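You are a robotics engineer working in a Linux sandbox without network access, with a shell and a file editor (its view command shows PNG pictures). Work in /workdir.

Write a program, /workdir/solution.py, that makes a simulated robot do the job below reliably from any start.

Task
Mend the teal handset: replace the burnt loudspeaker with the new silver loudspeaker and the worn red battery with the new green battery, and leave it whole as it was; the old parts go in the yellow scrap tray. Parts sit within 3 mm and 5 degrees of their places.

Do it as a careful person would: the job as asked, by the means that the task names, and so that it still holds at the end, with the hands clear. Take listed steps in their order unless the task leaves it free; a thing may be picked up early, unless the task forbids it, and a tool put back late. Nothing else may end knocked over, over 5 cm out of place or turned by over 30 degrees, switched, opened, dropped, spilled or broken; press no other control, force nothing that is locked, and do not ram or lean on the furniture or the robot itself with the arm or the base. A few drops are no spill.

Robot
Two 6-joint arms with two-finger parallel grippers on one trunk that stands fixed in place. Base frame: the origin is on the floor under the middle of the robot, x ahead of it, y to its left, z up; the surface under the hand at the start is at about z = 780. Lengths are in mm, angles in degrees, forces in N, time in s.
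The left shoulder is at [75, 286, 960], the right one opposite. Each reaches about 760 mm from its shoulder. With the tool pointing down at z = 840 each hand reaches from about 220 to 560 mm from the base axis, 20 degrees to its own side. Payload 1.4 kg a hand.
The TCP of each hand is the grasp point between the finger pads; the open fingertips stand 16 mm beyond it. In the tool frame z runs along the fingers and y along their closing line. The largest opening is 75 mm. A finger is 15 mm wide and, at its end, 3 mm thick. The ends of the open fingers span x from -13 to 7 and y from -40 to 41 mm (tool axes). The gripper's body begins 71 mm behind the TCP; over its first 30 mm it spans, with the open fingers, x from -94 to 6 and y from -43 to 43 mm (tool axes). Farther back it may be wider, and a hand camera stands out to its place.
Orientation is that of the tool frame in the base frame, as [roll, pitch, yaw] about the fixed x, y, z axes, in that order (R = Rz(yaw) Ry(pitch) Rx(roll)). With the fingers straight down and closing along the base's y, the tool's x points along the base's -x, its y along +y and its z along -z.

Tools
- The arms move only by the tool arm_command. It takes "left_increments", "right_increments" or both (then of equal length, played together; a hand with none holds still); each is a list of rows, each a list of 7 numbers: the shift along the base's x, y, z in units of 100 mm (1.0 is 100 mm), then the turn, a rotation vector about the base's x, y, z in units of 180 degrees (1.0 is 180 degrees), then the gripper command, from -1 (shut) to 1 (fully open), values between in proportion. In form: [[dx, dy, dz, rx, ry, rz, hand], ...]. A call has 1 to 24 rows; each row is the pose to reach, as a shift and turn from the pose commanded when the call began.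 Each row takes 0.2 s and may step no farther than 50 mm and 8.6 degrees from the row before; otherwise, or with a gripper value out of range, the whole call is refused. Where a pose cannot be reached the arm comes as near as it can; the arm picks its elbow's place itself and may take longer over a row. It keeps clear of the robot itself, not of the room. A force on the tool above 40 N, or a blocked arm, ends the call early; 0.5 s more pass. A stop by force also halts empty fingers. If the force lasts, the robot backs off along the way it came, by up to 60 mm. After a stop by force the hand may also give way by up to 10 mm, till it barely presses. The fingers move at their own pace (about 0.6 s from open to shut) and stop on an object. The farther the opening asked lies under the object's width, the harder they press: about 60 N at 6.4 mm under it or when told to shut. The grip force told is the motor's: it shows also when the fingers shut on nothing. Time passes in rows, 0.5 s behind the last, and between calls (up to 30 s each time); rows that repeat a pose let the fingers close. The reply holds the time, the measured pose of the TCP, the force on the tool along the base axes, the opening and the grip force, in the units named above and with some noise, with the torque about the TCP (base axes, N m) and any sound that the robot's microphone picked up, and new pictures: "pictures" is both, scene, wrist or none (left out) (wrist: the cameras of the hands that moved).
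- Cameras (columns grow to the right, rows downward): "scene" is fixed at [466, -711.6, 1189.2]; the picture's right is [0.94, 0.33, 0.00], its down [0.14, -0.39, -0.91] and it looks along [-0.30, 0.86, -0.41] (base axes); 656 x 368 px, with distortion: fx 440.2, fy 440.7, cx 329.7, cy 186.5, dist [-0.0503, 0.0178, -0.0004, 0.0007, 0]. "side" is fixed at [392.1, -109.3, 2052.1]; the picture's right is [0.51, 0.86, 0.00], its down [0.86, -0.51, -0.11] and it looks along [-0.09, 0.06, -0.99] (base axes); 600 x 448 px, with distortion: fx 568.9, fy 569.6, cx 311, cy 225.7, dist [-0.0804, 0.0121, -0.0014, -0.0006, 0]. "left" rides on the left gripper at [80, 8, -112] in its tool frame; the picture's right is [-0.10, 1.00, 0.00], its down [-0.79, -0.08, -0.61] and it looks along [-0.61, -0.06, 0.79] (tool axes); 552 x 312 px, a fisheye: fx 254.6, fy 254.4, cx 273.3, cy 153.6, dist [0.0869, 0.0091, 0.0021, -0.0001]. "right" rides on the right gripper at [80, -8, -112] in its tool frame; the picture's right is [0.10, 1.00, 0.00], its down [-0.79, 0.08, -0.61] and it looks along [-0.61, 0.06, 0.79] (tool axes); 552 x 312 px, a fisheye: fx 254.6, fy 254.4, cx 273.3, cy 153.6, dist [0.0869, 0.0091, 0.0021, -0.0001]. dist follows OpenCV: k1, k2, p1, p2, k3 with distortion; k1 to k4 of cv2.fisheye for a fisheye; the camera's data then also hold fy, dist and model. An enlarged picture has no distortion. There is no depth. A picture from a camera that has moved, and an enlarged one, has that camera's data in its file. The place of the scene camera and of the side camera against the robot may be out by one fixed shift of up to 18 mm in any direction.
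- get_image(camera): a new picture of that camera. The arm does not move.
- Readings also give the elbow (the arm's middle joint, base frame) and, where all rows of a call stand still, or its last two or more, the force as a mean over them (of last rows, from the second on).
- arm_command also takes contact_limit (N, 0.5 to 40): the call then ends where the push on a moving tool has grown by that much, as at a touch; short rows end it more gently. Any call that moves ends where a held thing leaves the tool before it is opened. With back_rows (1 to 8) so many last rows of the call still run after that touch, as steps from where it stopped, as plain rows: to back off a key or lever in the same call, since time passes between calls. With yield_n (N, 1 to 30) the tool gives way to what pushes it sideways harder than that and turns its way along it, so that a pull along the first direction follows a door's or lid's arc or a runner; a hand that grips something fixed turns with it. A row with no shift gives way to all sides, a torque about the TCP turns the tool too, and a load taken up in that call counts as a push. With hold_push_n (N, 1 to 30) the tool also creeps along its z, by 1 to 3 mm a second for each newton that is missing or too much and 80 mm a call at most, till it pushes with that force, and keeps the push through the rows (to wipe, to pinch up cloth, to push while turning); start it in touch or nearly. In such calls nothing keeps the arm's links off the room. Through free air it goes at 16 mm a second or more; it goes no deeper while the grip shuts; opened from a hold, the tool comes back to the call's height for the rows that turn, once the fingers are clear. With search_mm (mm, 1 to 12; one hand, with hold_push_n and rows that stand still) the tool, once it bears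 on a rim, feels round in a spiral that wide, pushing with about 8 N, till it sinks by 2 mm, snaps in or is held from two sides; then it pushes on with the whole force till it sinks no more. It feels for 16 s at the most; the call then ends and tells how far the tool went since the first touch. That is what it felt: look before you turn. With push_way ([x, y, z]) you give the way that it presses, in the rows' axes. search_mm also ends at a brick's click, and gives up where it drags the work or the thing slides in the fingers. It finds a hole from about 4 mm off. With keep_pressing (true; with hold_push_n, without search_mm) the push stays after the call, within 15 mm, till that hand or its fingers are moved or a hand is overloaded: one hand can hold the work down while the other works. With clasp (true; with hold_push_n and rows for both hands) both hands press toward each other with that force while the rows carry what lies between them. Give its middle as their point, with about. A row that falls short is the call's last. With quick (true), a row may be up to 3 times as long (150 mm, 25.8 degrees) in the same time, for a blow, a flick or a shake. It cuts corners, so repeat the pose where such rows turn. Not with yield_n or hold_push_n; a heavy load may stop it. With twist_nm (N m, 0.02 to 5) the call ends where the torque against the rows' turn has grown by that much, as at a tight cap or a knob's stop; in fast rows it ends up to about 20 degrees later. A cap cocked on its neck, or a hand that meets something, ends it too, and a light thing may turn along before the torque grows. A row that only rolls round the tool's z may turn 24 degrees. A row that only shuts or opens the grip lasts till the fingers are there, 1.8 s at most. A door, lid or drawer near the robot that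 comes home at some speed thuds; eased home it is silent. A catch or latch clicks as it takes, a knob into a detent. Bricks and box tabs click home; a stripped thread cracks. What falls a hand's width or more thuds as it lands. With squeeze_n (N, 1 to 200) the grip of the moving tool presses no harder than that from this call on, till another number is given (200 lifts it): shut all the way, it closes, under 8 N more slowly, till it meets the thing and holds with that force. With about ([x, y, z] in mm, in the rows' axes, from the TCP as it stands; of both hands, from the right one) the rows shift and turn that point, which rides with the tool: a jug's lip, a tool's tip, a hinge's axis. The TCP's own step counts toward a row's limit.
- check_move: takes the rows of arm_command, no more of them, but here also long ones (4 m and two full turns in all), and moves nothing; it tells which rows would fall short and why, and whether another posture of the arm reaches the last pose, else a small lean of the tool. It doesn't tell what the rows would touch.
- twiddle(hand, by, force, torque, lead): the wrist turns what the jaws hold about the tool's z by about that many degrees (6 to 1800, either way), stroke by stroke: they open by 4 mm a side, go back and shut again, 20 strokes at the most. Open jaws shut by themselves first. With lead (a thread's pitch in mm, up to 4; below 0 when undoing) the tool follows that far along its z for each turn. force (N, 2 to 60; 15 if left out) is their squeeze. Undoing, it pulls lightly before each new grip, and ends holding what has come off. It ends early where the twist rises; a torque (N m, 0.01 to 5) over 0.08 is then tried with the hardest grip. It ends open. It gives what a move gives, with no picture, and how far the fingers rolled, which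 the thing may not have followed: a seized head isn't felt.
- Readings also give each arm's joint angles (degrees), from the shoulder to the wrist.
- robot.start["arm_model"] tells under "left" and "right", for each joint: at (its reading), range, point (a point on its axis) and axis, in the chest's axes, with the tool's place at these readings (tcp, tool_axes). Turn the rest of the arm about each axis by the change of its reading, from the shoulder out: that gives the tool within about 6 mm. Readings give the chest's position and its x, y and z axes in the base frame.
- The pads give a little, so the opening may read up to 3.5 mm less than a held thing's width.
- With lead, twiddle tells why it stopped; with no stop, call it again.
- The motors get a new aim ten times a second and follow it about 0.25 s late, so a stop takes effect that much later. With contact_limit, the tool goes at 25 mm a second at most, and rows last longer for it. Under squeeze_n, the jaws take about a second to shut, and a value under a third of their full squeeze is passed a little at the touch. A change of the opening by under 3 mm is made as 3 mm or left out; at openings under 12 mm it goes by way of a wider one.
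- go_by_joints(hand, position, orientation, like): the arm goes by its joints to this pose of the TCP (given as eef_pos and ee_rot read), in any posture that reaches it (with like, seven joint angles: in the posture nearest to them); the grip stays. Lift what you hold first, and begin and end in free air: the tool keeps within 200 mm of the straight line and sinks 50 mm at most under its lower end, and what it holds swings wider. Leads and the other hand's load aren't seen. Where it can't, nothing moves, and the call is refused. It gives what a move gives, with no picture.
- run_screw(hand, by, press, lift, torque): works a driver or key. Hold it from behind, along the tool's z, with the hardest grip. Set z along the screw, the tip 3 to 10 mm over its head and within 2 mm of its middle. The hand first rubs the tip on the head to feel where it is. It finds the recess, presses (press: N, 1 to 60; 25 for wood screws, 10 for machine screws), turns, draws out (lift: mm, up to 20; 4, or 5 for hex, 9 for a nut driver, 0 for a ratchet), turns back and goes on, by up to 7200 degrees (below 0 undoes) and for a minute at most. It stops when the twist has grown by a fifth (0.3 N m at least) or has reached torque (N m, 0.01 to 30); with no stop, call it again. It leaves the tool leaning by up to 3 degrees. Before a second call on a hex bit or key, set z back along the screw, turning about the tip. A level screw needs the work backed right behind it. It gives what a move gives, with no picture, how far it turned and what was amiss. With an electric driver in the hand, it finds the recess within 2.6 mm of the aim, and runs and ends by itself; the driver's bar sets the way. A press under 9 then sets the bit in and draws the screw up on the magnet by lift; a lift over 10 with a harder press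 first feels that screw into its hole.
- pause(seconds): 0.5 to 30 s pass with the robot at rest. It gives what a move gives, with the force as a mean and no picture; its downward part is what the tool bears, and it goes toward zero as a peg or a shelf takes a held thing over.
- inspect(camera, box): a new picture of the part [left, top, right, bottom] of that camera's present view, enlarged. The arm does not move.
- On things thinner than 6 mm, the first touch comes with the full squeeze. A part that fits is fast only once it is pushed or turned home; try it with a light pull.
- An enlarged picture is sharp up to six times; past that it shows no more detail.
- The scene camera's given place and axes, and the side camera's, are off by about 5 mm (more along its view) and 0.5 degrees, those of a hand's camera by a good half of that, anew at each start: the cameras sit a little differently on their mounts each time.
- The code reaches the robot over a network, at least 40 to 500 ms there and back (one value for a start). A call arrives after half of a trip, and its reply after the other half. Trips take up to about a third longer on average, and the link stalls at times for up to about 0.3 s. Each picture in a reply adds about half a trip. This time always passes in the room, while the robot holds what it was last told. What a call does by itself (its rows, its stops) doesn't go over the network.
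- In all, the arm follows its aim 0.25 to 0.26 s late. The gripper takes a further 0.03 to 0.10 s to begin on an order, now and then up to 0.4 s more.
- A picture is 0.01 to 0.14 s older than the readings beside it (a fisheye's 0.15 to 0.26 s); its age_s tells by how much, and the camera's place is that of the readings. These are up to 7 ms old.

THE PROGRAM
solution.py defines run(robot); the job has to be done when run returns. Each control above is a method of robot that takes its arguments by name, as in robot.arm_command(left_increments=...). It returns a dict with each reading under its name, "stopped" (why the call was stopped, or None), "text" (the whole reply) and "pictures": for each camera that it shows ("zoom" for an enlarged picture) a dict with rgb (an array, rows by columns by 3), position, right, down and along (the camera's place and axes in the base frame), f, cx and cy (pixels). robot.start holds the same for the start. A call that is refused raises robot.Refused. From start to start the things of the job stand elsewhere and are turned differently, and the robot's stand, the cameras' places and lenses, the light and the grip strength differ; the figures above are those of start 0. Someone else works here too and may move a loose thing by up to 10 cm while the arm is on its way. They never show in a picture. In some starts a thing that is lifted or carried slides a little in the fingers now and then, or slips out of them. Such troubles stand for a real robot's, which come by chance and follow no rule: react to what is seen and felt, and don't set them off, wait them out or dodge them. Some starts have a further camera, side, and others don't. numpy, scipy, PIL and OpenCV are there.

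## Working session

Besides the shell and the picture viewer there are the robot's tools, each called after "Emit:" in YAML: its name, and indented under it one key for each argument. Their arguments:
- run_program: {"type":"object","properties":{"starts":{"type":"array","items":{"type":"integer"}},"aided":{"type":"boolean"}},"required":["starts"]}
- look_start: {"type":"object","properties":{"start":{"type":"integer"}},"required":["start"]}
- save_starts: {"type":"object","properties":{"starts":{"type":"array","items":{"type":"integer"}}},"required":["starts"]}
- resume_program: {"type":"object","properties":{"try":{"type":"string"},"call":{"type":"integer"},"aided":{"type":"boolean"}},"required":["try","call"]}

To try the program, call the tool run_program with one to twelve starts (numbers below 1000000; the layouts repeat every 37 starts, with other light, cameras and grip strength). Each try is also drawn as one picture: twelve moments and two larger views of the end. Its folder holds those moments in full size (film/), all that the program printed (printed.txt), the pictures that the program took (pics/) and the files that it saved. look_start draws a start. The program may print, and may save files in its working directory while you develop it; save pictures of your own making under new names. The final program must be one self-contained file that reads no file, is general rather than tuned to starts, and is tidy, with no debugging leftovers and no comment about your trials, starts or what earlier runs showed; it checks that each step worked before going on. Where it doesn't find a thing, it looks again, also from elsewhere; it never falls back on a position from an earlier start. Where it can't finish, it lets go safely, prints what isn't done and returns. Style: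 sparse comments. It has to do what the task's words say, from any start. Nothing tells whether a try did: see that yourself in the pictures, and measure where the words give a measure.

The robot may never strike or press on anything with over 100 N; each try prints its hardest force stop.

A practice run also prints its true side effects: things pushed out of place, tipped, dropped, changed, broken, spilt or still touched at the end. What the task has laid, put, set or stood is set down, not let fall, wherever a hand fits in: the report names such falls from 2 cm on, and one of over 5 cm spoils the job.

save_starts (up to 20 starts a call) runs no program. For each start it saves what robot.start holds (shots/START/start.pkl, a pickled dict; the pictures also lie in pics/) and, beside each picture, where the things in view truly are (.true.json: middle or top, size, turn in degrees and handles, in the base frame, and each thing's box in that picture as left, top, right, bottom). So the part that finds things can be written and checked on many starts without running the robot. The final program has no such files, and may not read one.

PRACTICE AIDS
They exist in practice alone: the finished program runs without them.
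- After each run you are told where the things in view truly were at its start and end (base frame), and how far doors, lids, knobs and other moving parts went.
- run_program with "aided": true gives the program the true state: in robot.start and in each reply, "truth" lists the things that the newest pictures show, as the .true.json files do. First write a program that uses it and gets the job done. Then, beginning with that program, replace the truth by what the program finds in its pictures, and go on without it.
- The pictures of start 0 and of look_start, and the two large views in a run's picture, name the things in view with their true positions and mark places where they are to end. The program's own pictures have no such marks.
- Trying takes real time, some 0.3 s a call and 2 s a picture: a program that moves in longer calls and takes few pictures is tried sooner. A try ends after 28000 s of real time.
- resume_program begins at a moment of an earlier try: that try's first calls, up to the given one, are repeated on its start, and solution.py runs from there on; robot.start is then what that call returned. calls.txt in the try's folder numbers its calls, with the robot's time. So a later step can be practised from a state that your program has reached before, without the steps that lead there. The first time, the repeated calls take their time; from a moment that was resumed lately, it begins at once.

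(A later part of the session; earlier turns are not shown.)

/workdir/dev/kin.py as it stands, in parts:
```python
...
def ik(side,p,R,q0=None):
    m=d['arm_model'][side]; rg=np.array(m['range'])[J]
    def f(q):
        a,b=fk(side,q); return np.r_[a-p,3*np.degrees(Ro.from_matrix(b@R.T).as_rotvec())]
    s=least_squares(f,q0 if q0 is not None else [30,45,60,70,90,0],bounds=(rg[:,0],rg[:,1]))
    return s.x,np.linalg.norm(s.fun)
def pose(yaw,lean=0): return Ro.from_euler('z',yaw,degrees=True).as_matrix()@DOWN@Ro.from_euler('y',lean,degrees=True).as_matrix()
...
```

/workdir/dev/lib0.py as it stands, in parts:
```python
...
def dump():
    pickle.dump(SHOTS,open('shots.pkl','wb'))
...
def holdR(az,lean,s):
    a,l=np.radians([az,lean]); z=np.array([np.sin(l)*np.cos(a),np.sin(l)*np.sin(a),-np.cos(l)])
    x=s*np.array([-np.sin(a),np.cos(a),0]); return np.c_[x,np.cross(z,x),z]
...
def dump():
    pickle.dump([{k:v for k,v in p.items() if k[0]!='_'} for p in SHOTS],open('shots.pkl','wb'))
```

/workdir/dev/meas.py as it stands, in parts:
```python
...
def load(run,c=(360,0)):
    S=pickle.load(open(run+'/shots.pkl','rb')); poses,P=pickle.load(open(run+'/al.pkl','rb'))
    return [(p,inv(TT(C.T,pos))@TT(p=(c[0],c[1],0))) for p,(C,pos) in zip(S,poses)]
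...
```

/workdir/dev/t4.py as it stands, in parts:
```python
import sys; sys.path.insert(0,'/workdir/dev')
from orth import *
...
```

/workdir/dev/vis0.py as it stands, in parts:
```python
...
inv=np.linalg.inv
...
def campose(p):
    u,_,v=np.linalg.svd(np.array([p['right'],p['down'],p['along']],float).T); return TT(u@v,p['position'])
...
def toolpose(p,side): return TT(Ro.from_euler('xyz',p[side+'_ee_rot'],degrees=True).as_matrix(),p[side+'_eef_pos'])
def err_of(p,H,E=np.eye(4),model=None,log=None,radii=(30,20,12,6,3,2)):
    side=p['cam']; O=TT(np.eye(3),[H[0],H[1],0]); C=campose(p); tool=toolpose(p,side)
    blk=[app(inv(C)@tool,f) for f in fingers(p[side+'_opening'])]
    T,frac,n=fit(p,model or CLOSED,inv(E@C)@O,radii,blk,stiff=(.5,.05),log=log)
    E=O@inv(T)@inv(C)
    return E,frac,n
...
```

View /workdir/pics/m1.png

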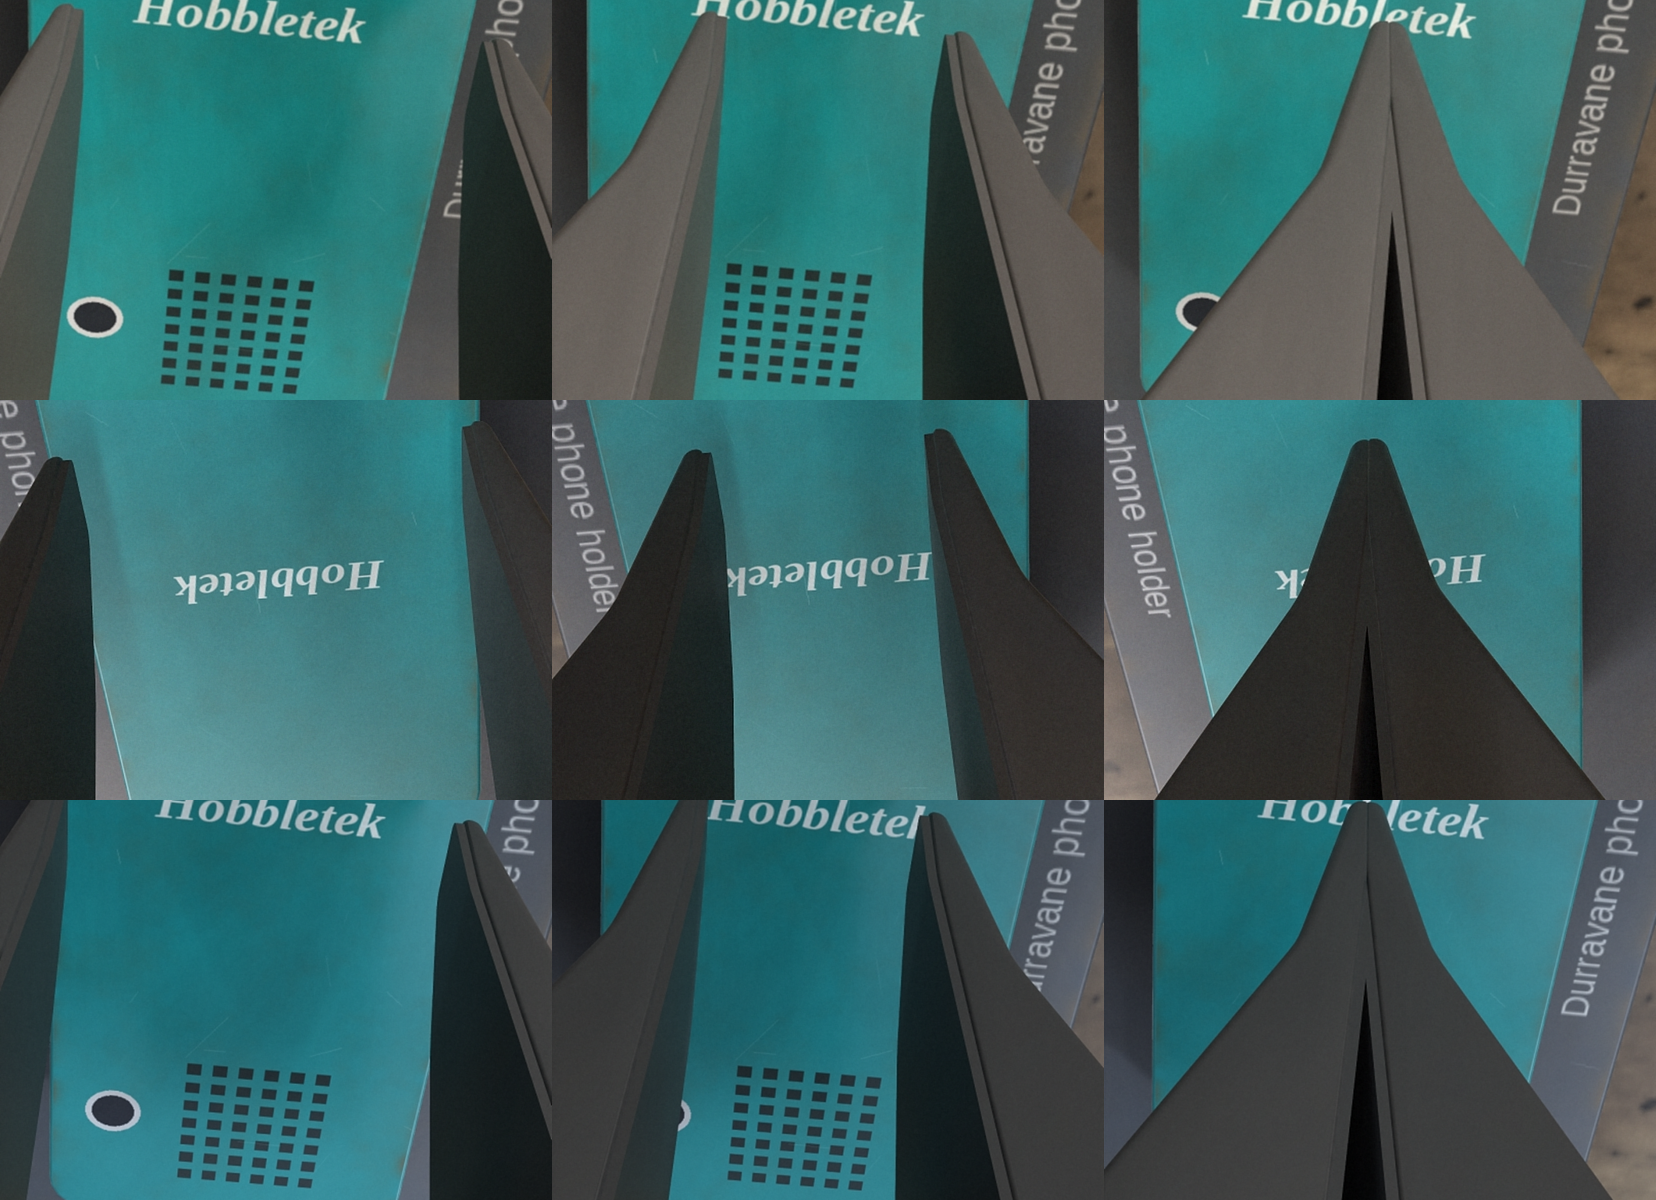

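```bash
cd /workdir && cat > dev/fing.py <<'EOF'
import sys,pickle; sys.path.insert(0,'/workdir/dev')
from vis0 import *
np.set_printoptions(precision=2, suppress=True, linewidth=190)
def rect(p,A,B):
    C=inv(toolpose(p,p['cam']))@campose(p)
    a,b=np.meshgrid(A,B,indexing='ij'); d=np.stack([np.sin(a),b,np.cos(a)],-1)@C[:3,:3]
    u=(d[...,:2]/d[...,2:]*p['f']+[p['cx'],p['cy']]).astype(np.float32)
    return cv2.remap(p['rgb'],u[...,0],u[...,1],cv2.INTER_CUBIC),C[:3,3]
A=np.radians(np.arange(-26,-44,-.03)); B=np.arange(-.27,.27,.0005)
ims=[]
for s,k in ((0,0),(0,1),(4,0),(4,1),(6,0),(6,1)):
    S=[p for p in pickle.load(open(f'runs/019_start{s}/shots.pkl','rb')) if p['tag']=='f'][3*k:3*k+3]
    row=[]
    for p in S[:2]:
        im,o=rect(p,A,B); row.append(im)
    print(s,k,o,[p[p['cam']+'_opening'] for p in S])
    ims.append(row)
pickle.dump(ims,open('pics/fing.pkl','wb'))
def grid(im):
    im=im[...,::-1].copy()
    for i in range(0,im.shape[0],50):
        cv2.putText(im,str(i),(0,i+4),0,.4,(0,255,255),1)
        for j in range(0,im.shape[1],50): cv2.drawMarker(im,(j,i),(0,0,255),0,3,1); cv2.putText(im,str(j),(j-8,10),0,.35,(0,255,255),1)
    return im
cv2.imwrite('pics/m1.png',np.vstack([grid(i) for i in ims[3]]))
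EOF
python3 dev/fing.py
```

```text
0 0 [  79.87   -7.34 -110.92] [44.0, 24.0, 0.0]
0 1 [  79.35    9.22 -111.87] [44.0, 24.0, 0.0]
4 0 [  79.84   -7.16 -111.03] [44.0, 24.0, 0.0]
4 1 [  79.93    9.56 -111.73] [44.0, 24.0, 0.0]
6 0 [  80.43   -8.18 -111.22] [44.0, 24.1, 0.0]
6 1 [  79.92    6.65 -110.97] [44.0, 24.1, 0.0]
```

View /workdir/pics/m1.png

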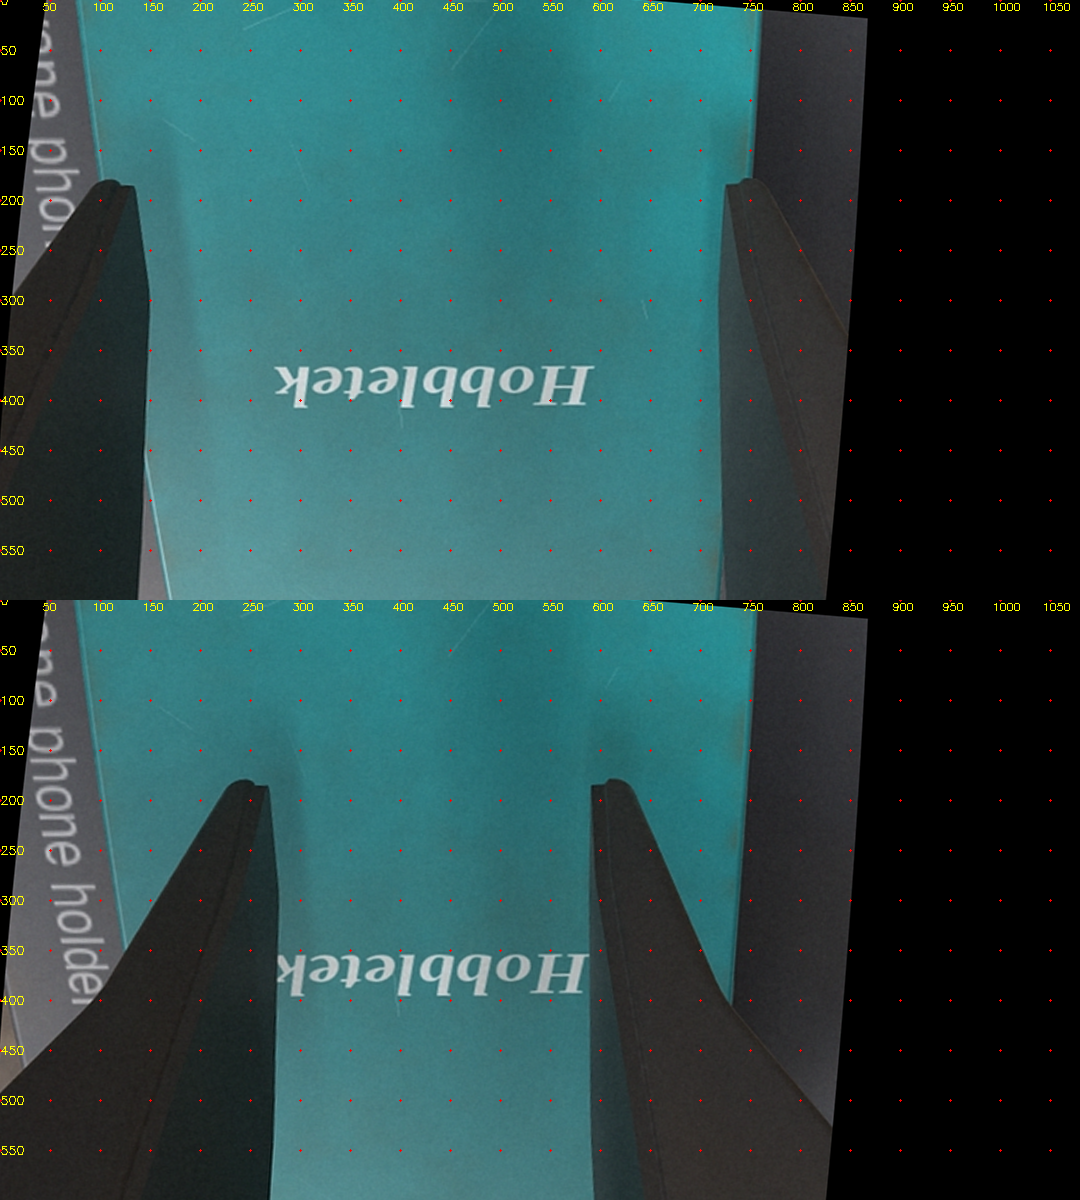

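```bash
cd /workdir && cat > dev/fing2.py <<'EOF'
import pickle,numpy as np,cv2
from scipy.ndimage import gaussian_filter1d as gf
np.set_printoptions(precision=2, suppress=True, linewidth=190)
A=np.radians(np.arange(-26,-44,-.03)); B=np.arange(-.27,.27,.0005)
ims=pickle.load(open('pics/fing.pkl','rb'))
O=np.array([[79.87,-7.34,-110.92],[79.35,9.22,-111.87],[79.84,-7.16,-111.03],[79.93,9.56,-111.73],[80.43,-8.18,-111.22],[79.92,6.65,-110.97]])
def sub(d,k): a,b,c=d[k-1:k+2]; return k+.5*(a-c)/(a-2*b+c)
for row,o in zip(ims,O):
    res=[]
    for im,w in zip(row,(44,24)):
        t=im[...,1].astype(np.float32)+im[...,2]; t=cv2.GaussianBlur(t,(0,0),1.)
        c=int((-o[1]/148+.27)/.0005); h=int(w/2/150/.0005)
        te=cv2.GaussianBlur((im[...,1]/2+im[...,2]/2-im[...,0]).astype(np.float32),(0,0),1.)
        d=gf(te,1,axis=1,order=1); out=[]
        for i in range(600):
            l=np.argmax(d[i,c-h-45:c-h+55])+c-h-45; r=np.argmin(d[i,c+h-55:c+h+45])+c+h-55
            out.append((sub(d[i],l),sub(d[i],r),min(d[i,l],-d[i,r])))
        res.append(np.array(out))
    a,b=res; ok=(a[:,2]>4)&(b[:,2]>4); i0=np.argmax(np.convolve(ok,np.ones(30),'valid')>29)
    print('cam',o,'first row',i0)
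    for i in (i0+15,i0+45,i0+75,i0+105,i0+150,i0+200,i0+300):
        if i>590: continue
        s=slice(i-6,i+7); ga=np.median(a[s,1]-a[s,0])*.0005; gb=np.median(b[s,1]-b[s,0])*.0005
        rho=20/(ga-gb); r2=24/gb
        print('  ',i,'rho %.1f gapoff %.2f | rho0 %.1f'%(rho,gb*rho-24,r2),'x %.1f z %.1f'%(o[0]+rho*np.sin(A[i]),o[2]+rho*np.cos(A[i])),'y %.2f'%(o[1]+rho*(np.median(b[s,1]+b[s,0])/2*.0005-.27)))
EOF
python3 dev/fing2.py
```

```text
cam [  79.87   -7.34 -110.92] first row 150
   165 rho 159.8 gapoff 2.18 | rho0 146.5 x -2.3 z 26.1 y 2.32
   195 rho 162.4 gapoff 2.41 | rho0 147.6 x -5.8 z 27.0 y 2.38
   225 rho 163.8 gapoff 2.34 | rho0 149.3 x -8.8 z 26.9 y 2.40
   255 rho 165.5 gapoff 2.29 | rho0 151.1 x -11.8 z 26.9 y 2.41
   300 rho 170.1 gapoff 2.96 | rho0 151.4 x -17.7 z 28.4 y 2.67
   350 rho 176.5 gapoff 4.11 | rho0 150.7 x -25.1 z 30.9 y 3.11
   450 rho 191.5 gapoff 6.80 | rho0 149.2 x -41.9 z 36.8 y 4.12
cam [  79.35    9.22 -111.87] first row 87
   102 rho 145.4 gapoff 0.73 | rho0 141.1 x 8.7 z 15.3 y 2.02
   132 rho 146.7 gapoff 0.70 | rho0 142.5 x 6.1 z 15.2 y 2.02
   162 rho 148.4 gapoff 0.77 | rho0 143.8 x 3.2 z 15.5 y 2.00
   192 rho 149.9 gapoff 0.78 | rho0 145.2 x 0.5 z 15.6 y 1.98
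   237 rho 153.4 gapoff 1.32 | rho0 145.4 x -4.4 z 16.6 y 1.81
   287 rho 158.3 gapoff 2.30 | rho0 144.4 x -10.5 z 18.4 y 1.50
   387 rho 154.8 gapoff 0.30 | rho0 152.9 x -15.1 z 10.7 y 0.69
cam [  79.84   -7.16 -111.03] first row 145
   160 rho 158.6 gapoff -0.95 | rho0 165.1 x -1.4 z 25.2 y -2.28
   190 rho 160.5 gapoff -0.85 | rho0 166.4 x -4.5 z 25.5 y 1.16
   220 rho 179.9 gapoff 3.91 | rho0 154.7 x -17.1 z 40.5 y 5.60
   250 rho 182.0 gapoff 3.97 | rho0 156.2 x -20.6 z 40.7 y 5.61
   295 rho 186.6 gapoff 4.65 | rho0 156.3 x -26.8 z 42.1 y 5.95
   345 rho 193.9 gapoff 5.94 | rho0 155.4 x -35.1 z 45.2 y 6.55
   445 rho 210.2 gapoff 8.76 | rho0 154.0 x -53.5 z 51.5 y 7.86
cam [  79.93    9.56 -111.73] first row 180
   195 rho 150.0 gapoff 0.06 | rho0 149.6 x 0.8 z 15.7 y 1.29
   225 rho 152.0 gapoff 0.19 | rho0 150.8 x -2.3 z 16.1 y 1.30
   255 rho 152.7 gapoff -0.05 | rho0 153.0 x -4.7 z 15.3 y 1.32
   285 rho 154.2 gapoff -0.05 | rho0 154.5 x -7.5 z 15.3 y 1.33
   330 rho 154.5 gapoff 0.02 | rho0 154.4 x -10.7 z 13.4 y 1.31
   380 rho 130.2 gapoff -6.73 | rho0 180.9 x 0.8 z -8.3 y 2.65
   480 rho 153.8 gapoff 0.23 | rho0 152.3 x -19.7 z 5.4 y 1.26
cam [  80.43   -8.18 -111.22] first row 121
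   136 rho 122.9 gapoff -4.98 | rho0 155.1 x 18.8 z -4.9 y -3.13
   166 rho 147.2 gapoff -1.64 | rho0 158.0 x 4.7 z 15.0 y -1.99
   196 rho 154.6 gapoff 0.07 | rho0 154.2 x -1.2 z 20.1 y -1.72
   226 rho 155.9 gapoff 0.00 | rho0 155.9 x -4.0 z 19.8 y -1.74
   271 rho 156.5 gapoff 0.02 | rho0 156.4 x -7.4 z 18.3 y -1.76
   321 rho 155.6 gapoff 0.03 | rho0 155.4 x -10.2 z 15.2 y -1.76
   421 rho 153.8 gapoff -0.02 | rho0 153.9 x -15.6 z 8.9 y -1.79
cam [  79.92    6.65 -110.97] first row 141
   156 rho 129.8 gapoff -3.98 | rho0 155.6 x 13.7 z 0.7 y 1.05
   186 rho 157.7 gapoff 0.09 | rho0 157.1 x -2.7 z 23.4 y -0.10
   216 rho 159.0 gapoff 0.02 | rho0 158.8 x -5.5 z 23.1 y -0.12
   246 rho 160.5 gapoff -0.00 | rho0 160.5 x -8.4 z 23.0 y -0.11
   291 rho 160.4 gapoff 0.02 | rho0 160.3 x -11.4 z 20.8 y -0.14
   341 rho 159.4 gapoff 0.02 | rho0 159.3 x -14.3 z 17.6 y -0.14
   441 rho 135.7 gapoff -6.16 | rho0 182.5 x -5.9 z -5.9 y 1.57
```

```bash
mkdir -p /workdir/src && cd /workdir && python3 - <<'EOF'
import pickle,numpy as np
d=pickle.load(open('shots/0/start.pkl','rb'))
print(d.keys()); print({k:(v if k!='rgb' else v.shape) for k,v in d['pictures']['scene'].items()}); print({k:(v if k!='rgb' else v.shape) for k,v in d['pictures']['left'].items()})
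for k,v in d['arm_model']['left'].items(): print(k,v)
print([k for k in d['arm_model']])
p=pickle.load(open('runs/019_start0/shots.pkl','rb'))[0]; print({k:(v if k!='rgb' else v.shape) for k,v in p.items() if k!='E'})
for s in range(24):
    d=pickle.load(open(f'shots/{s}/start.pkl','rb')); print(s,d['left_eef_pos'],d['right_eef_pos'],d['chest position'],np.round(d['arm_model']['left']['point'][0]),list(d['pictures']))
EOF
```

```text
dict_keys(['stopped', 'text', 't', 'left_eef_pos', 'left_ee_rot', 'left_wrist_force', 'left_wrist_torque', 'left_opening', 'left_finger_force', 'left_joint angles', 'left_elbow', 'right_eef_pos', 'right_ee_rot', 'right_wrist_force', 'right_wrist_torque', 'right_opening', 'right_finger_force', 'right_joint angles', 'right_elbow', 'chest position', 'chest axes', 'pictures', 'arm_model'])
{'position': array([ 466. , -711.6, 1189.2]), 'right': array([0.9429, 0.333 , 0.    ]), 'down': array([ 0.1366, -0.3867, -0.912 ]), 'along': array([-0.3037,  0.86  , -0.4101]), 'f': 440.2, 'cx': 329.7, 'cy': 186.5, 'fy': 440.7, 'dist': array([-0.0503,  0.0178, -0.0004,  0.0007,  0.    ]), 'model': 'radial', 'age_s': 0.04, 'rgb': (368, 656, 3)}
{'position': array([ 186.2,   76.1, 1109. ]), 'right': array([0.1005, 0.995 , 0.0021]), 'down': array([ 0.7858, -0.0807,  0.6131]), 'along': array([ 0.6102, -0.0599, -0.79  ]), 'f': 254.6, 'cx': 273.3, 'cy': 153.6, 'fy': 254.4, 'dist': array([ 0.0869,  0.0091,  0.0021, -0.0001]), 'model': 'fisheye', 'age_s': 0.176, 'rgb': (312, 552, 3)}
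at [42.97, 15.08, 0.0, 83.48, 81.4, 90.2, 42.83]
range [[-148.0, 173.0], [-88.0, 118.0], [0.0, 0.0], [2.0, 175.0], [-88.0, 88.0], [2.0, 178.0], [-118.0, 118.0]]
point [[60.0, 300.0, -40.9], [74.6, 286.3, 0.0], [74.6, 286.3, 0.0], [124.9, 239.5, 254.9], [308.7, 68.3, 277.8], [337.6, 41.4, 203.8], [308.8, 68.4, 168.5]]
axis [[0.0, 0.0, -1.0], [0.6816, 0.7317, 0.0], [0.0, 0.0, 0.0], [0.6816, 0.7317, 0.0], [0.6816, 0.7317, 0.0], [0.7317, -0.6816, 0.0006], [-0.0029, -0.0022, 1.0]]
slides [False, False, False, False, False, False, False]
tcp [265.2, 68.8, 37.3]
tool_axes [[-1.0, 0.0024, -0.0029], [0.0024, 1.0, 0.0022], [0.0029, 0.0022, -1.0]]
['left', 'right']
{'position': array([ 367.3,  -99.1, 1012.3]), 'right': array([-0.9959, -0.0912,  0.0047]), 'down': array([-0.0696,  0.791 ,  0.6079]), 'along': array([-0.0591,  0.6051, -0.7939]), 'f': 371.5, 'cx': 272.1, 'cy': 362.7, 'age_s': 0.218, 'rgb': (552, 552, 3), 'tag': 'v', 'cam': 'right', 'left_eef_pos': [259.5, 300.4, 989.4], 'left_ee_rot': [179.5, 0.1, 180.0], 'left_joint angles': [0.2, -6.3, 0.0, 108.3, 77.8, 90.5, 0.2], 'left_opening': 75.0, 'right_eef_pos': [360.4, -19.9, 900.8], 'right_ee_rot': [179.8, -0.3, -90.3], 'right_joint angles': [47.2, 40.6, 0.0, 67.6, 72.1, 90.1, -42.5], 'right_opening': 75.0}
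0 [265.2, 68.6, 997.4] [304.6, -137.5, 997.5] [0.2, 0.0, 960.0] [ 60. 300. -41.] ['scene', 'right', 'left', 'side']
1 [318.3, 233.1, 997.4] [260.3, -83.9, 1028.7] [0.0, 0.1, 959.8] [ 60. 300. -41.] ['scene', 'right', 'left', 'side']
2 [259.9, 85.7, 997.7] [252.9, -471.6, 996.9] [-0.1, -0.2, 960.0] [ 60. 300. -41.] ['scene', 'right', 'left', 'side']
3 [262.7, 75.4, 997.6] [324.7, -224.3, 997.5] [0.2, 0.1, 959.8] [ 60. 300. -41.] ['scene', 'right', 'left', 'side']
4 [267.4, 59.3, 997.4] [313.3, -238.7, 997.7] [0.0, -0.0, 960.0] [ 60. 300. -41.] ['scene', 'right', 'left', 'side']
5 [259.5, 82.3, 997.7] [311.7, -119.2, 997.8] [-0.0, -0.1, 960.1] [ 60. 300. -41.] ['scene', 'right', 'left', 'side']
6 [260.4, 82.8, 997.7] [308.7, -127.6, 997.6] [-0.1, 0.0, 960.1] [ 60. 300. -41.] ['scene', 'right', 'left', 'side']
7 [251.4, 105.8, 1024.9] [268.8, -446.0, 995.9] [0.1, -0.0, 960.0] [ 60. 300. -41.] ['scene', 'right', 'left', 'side']
8 [285.4, 174.4, 997.2] [270.2, -446.7, 995.8] [-0.1, -0.0, 960.1] [ 60. 300. -41.] ['scene', 'right', 'left', 'side']
9 [331.3, 215.0, 997.5] [265.0, -66.6, 997.6] [-0.1, -0.1, 960.1] [ 60. 300. -41.] ['scene', 'right', 'left', 'side']
10 [308.8, 126.8, 997.8] [306.4, -134.6, 997.5] [0.1, 0.0, 960.1] [ 60. 300. -41.] ['scene', 'right', 'left', 'side']
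11 [250.1, 109.0, 1030.8] [271.9, -450.6, 997.3] [0.1, 0.0, 960.1] [ 60. 300. -41.] ['scene', 'right', 'left', 'side']
12 [324.8, 223.8, 997.5] [285.4, -423.0, 995.1] [0.2, 0.1, 960.2] [ 60. 300. -41.] ['scene', 'right', 'left', 'side']
13 [269.8, 45.2, 997.4] [323.0, -227.5, 997.3] [0.1, 0.1, 959.8] [ 60. 300. -41.] ['scene', 'right', 'left', 'side']
14 [324.2, 278.6, 997.3] [290.9, -414.6, 1017.5] [-0.1, 0.0, 960.2] [ 60. 300. -41.] ['scene', 'right', 'left', 'side']
15 [262.3, 79.0, 997.3] [231.8, -486.7, 1033.0] [0.1, 0.1, 960.0] [ 60. 300. -41.] ['scene', 'right', 'left', 'side']
16 [268.2, 52.3, 997.8] [232.5, -491.1, 1018.3] [0.0, -0.1, 960.1] [ 60. 300. -41.] ['scene', 'right', 'left', 'side']
17 [263.7, 71.9, 997.2] [319.6, -232.5, 997.4] [0.1, -0.1, 960.0] [ 60. 300. -41.] ['scene', 'right', 'left', 'side']
18 [316.1, 237.6, 997.3] [263.3, -72.5, 997.5] [-0.2, 0.1, 960.0] [ 60. 300. -41.] ['scene', 'right', 'left', 'side']
19 [332.7, 211.2, 997.8] [271.3, -444.8, 996.3] [-0.2, 0.1, 960.1] [ 60. 300. -41.] ['scene', 'right', 'left', 'side']
20 [257.0, 92.5, 998.0] [308.5, -128.5, 997.3] [-0.1, -0.0, 960.0] [ 60. 300. -41.] ['scene', 'right', 'left', 'side']
21 [263.2, 76.6, 997.0] [253.3, -472.0, 997.0] [0.1, 0.0, 960.1] [ 60. 300. -41.] ['scene', 'right', 'left', 'side']
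22 [271.2, 34.9, 997.3] [208.9, -512.3, 997.3] [-0.0, -0.0, 960.0] [ 60. 300. -41.] ['scene', 'right', 'left', 'side']
23 [292.5, 163.0, 997.2] [286.2, -421.7, 998.0] [0.1, 0.0, 960.0] [ 60. 300. -41.] ['scene', 'right', 'left', 'side']
```

```bash
cd /workdir && cat > dev/k3.py <<'EOF'
import sys,json,glob; sys.path.insert(0,'dev')
from kin import *
from lib0 import holdR
def need(side,p,yaw):
    for l in range(0,46,3):
        R=pose(yaw,-l); ok=True
        for h in (0,45):
            q,e=ik(side,np.array(p)+[0,0,h]-16*R[:,2],R)
            if e>.5 or q[3]>85: ok=False
        if ok: return l
zs=set()
for s in range(24):
    T={}
    for f in glob.glob(f'shots/{s}/pics/*.true.json'):
        for t in json.load(open(f))['things']:
            if 'centre' in t: T[t['name']]=t
    H=np.array(T['teal handset']['centre']); zs.add(H[2]); b=T['green battery']; k=T['silver loudspeaker']
    out=[need('left',H+[0,y,6],-90) for y in (-9,40)]+[need('right',H+[0,y,6],90) for y in (-9,40)]+[need('right',b['centre'],b['yaw']+180),need('right',k['centre'],k['yaw']+180),need('left',H+[-5,190,-10],-90)]
    hold=[]
    for az,l in ((15,45),(15,30),(0,30)):
        R=holdR(az,l,-1); q,e=ik('right',H+[-36,0,-5]-16*R[:,2],R); hold.append((round(e),q[3:].round().tolist()))
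    print(s,H[:2],out,hold)
print(zs)
EOF
python3 dev/k3.py
```

```text
0 [360.   0.] [0, 0, 0, 0, 0, 0, 0] [(0, [-10.0, 124.0, -47.0]), (0, [12.0, 112.0, -46.0]), (0, [23.0, 117.0, -30.0])]
1 [510. 100.] [3, 0, 39, None, 15, 24, 0] [(0, [7.0, 118.0, -59.0]), (0, [36.0, 108.0, -56.0]), (0, [54.0, 114.0, -40.0])]
2 [460.   0.] [9, 0, 6, 15, 0, 0, 0] [(0, [-12.0, 116.0, -61.0]), (0, [14.0, 107.0, -58.0]), (0, [25.0, 113.0, -42.0])]
3 [410. -50.] [6, 0, 0, 0, 0, 0, 0] [(0, [-20.0, 117.0, -59.0]), (0, [6.0, 107.0, -57.0]), (0, [16.0, 113.0, -41.0])]
4 [360. -50.] [0, 0, 0, 0, 0, 0, 0] [(0, [-18.0, 122.0, -51.0]), (0, [6.0, 110.0, -51.0]), (0, [16.0, 116.0, -34.0])]
5 [410.   0.] [0, 0, 0, 3, 0, 0, 0] [(0, [-12.0, 120.0, -55.0]), (0, [12.0, 109.0, -53.0]), (0, [23.0, 115.0, -37.0])]
6 [410.   0.] [0, 0, 0, 3, 0, 0, 0] [(0, [-12.0, 120.0, -55.0]), (0, [12.0, 109.0, -53.0]), (0, [23.0, 115.0, -37.0])]
7 [410.  50.] [0, 0, 3, 15, 0, 0, 0] [(0, [-4.0, 122.0, -51.0]), (0, [19.0, 111.0, -49.0]), (0, [32.0, 116.0, -33.0])]
8 [510.  50.] [12, 3, 30, 39, 0, 0, 0] [(0, [-2.0, 115.0, -62.0]), (0, [25.0, 106.0, -59.0]), (0, [38.0, 113.0, -43.0])]
9 [360. 100.] [0, 0, 6, 15, 0, 0, 0] [(0, [7.0, 127.0, -42.0]), (0, [27.0, 114.0, -40.0]), (0, [41.0, 118.0, -24.0])]
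10 [360.   0.] [0, 0, 0, 0, 0, 0, 0] [(0, [-10.0, 124.0, -47.0]), (0, [12.0, 112.0, -46.0]), (0, [23.0, 117.0, -30.0])]
11 [460.  50.] [0, 0, 15, 24, 0, 0, 0] [(0, [-4.0, 119.0, -57.0]), (0, [21.0, 108.0, -55.0]), (0, [34.0, 114.0, -39.0])]
12 [460. 100.] [0, 0, 24, 36, 0, 0, 0] [(0, [5.0, 120.0, -54.0]), (0, [31.0, 110.0, -51.0]), (0, [46.0, 115.0, -35.0])]
13 [460. -50.] [18, 9, 0, 6, 0, 0, 0] [(0, [-19.0, 113.0, -65.0]), (0, [8.0, 105.0, -63.0]), (0, [17.0, 111.0, -47.0])]
14 [360. 100.] [0, 0, 6, 15, 0, 0, 0] [(0, [7.0, 127.0, -42.0]), (0, [27.0, 114.0, -40.0]), (0, [41.0, 118.0, -24.0])]
15 [460. -50.] [18, 9, 0, 6, 0, 0, 0] [(0, [-19.0, 113.0, -65.0]), (0, [8.0, 105.0, -63.0]), (0, [17.0, 111.0, -47.0])]
16 [410. -50.] [6, 0, 0, 0, 0, 0, 0] [(0, [-20.0, 117.0, -59.0]), (0, [6.0, 107.0, -57.0]), (0, [16.0, 113.0, -41.0])]
17 [360. -50.] [0, 0, 0, 0, 0, 0, 0] [(0, [-18.0, 122.0, -51.0]), (0, [6.0, 110.0, -51.0]), (0, [16.0, 116.0, -34.0])]
18 [410. 100.] [0, 0, 15, 24, 0, 0, 0] [(0, [5.0, 124.0, -48.0]), (0, [28.0, 112.0, -46.0]), (0, [42.0, 117.0, -30.0])]
19 [410.  50.] [0, 0, 3, 15, 0, 0, 0] [(0, [-4.0, 122.0, -51.0]), (0, [19.0, 111.0, -49.0]), (0, [32.0, 116.0, -33.0])]
20 [460.   0.] [9, 0, 6, 15, 0, 0, 0] [(0, [-12.0, 116.0, -61.0]), (0, [14.0, 107.0, -58.0]), (0, [25.0, 113.0, -42.0])]
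21 [460.   0.] [9, 0, 6, 15, 0, 0, 0] [(0, [-12.0, 116.0, -61.0]), (0, [14.0, 107.0, -58.0]), (0, [25.0, 113.0, -42.0])]
22 [ 410. -100.] [18, 9, 0, 0, 0, 0, 0] [(0, [-27.0, 114.0, -64.0]), (0, [0.0, 105.0, -63.0]), (0, [9.0, 112.0, -47.0])]
23 [460. 100.] [0, 0, 24, 36, 0, 0, 0] [(0, [5.0, 120.0, -54.0]), (0, [31.0, 110.0, -51.0]), (0, [46.0, 115.0, -35.0])]
{np.float64(797.0)}
```

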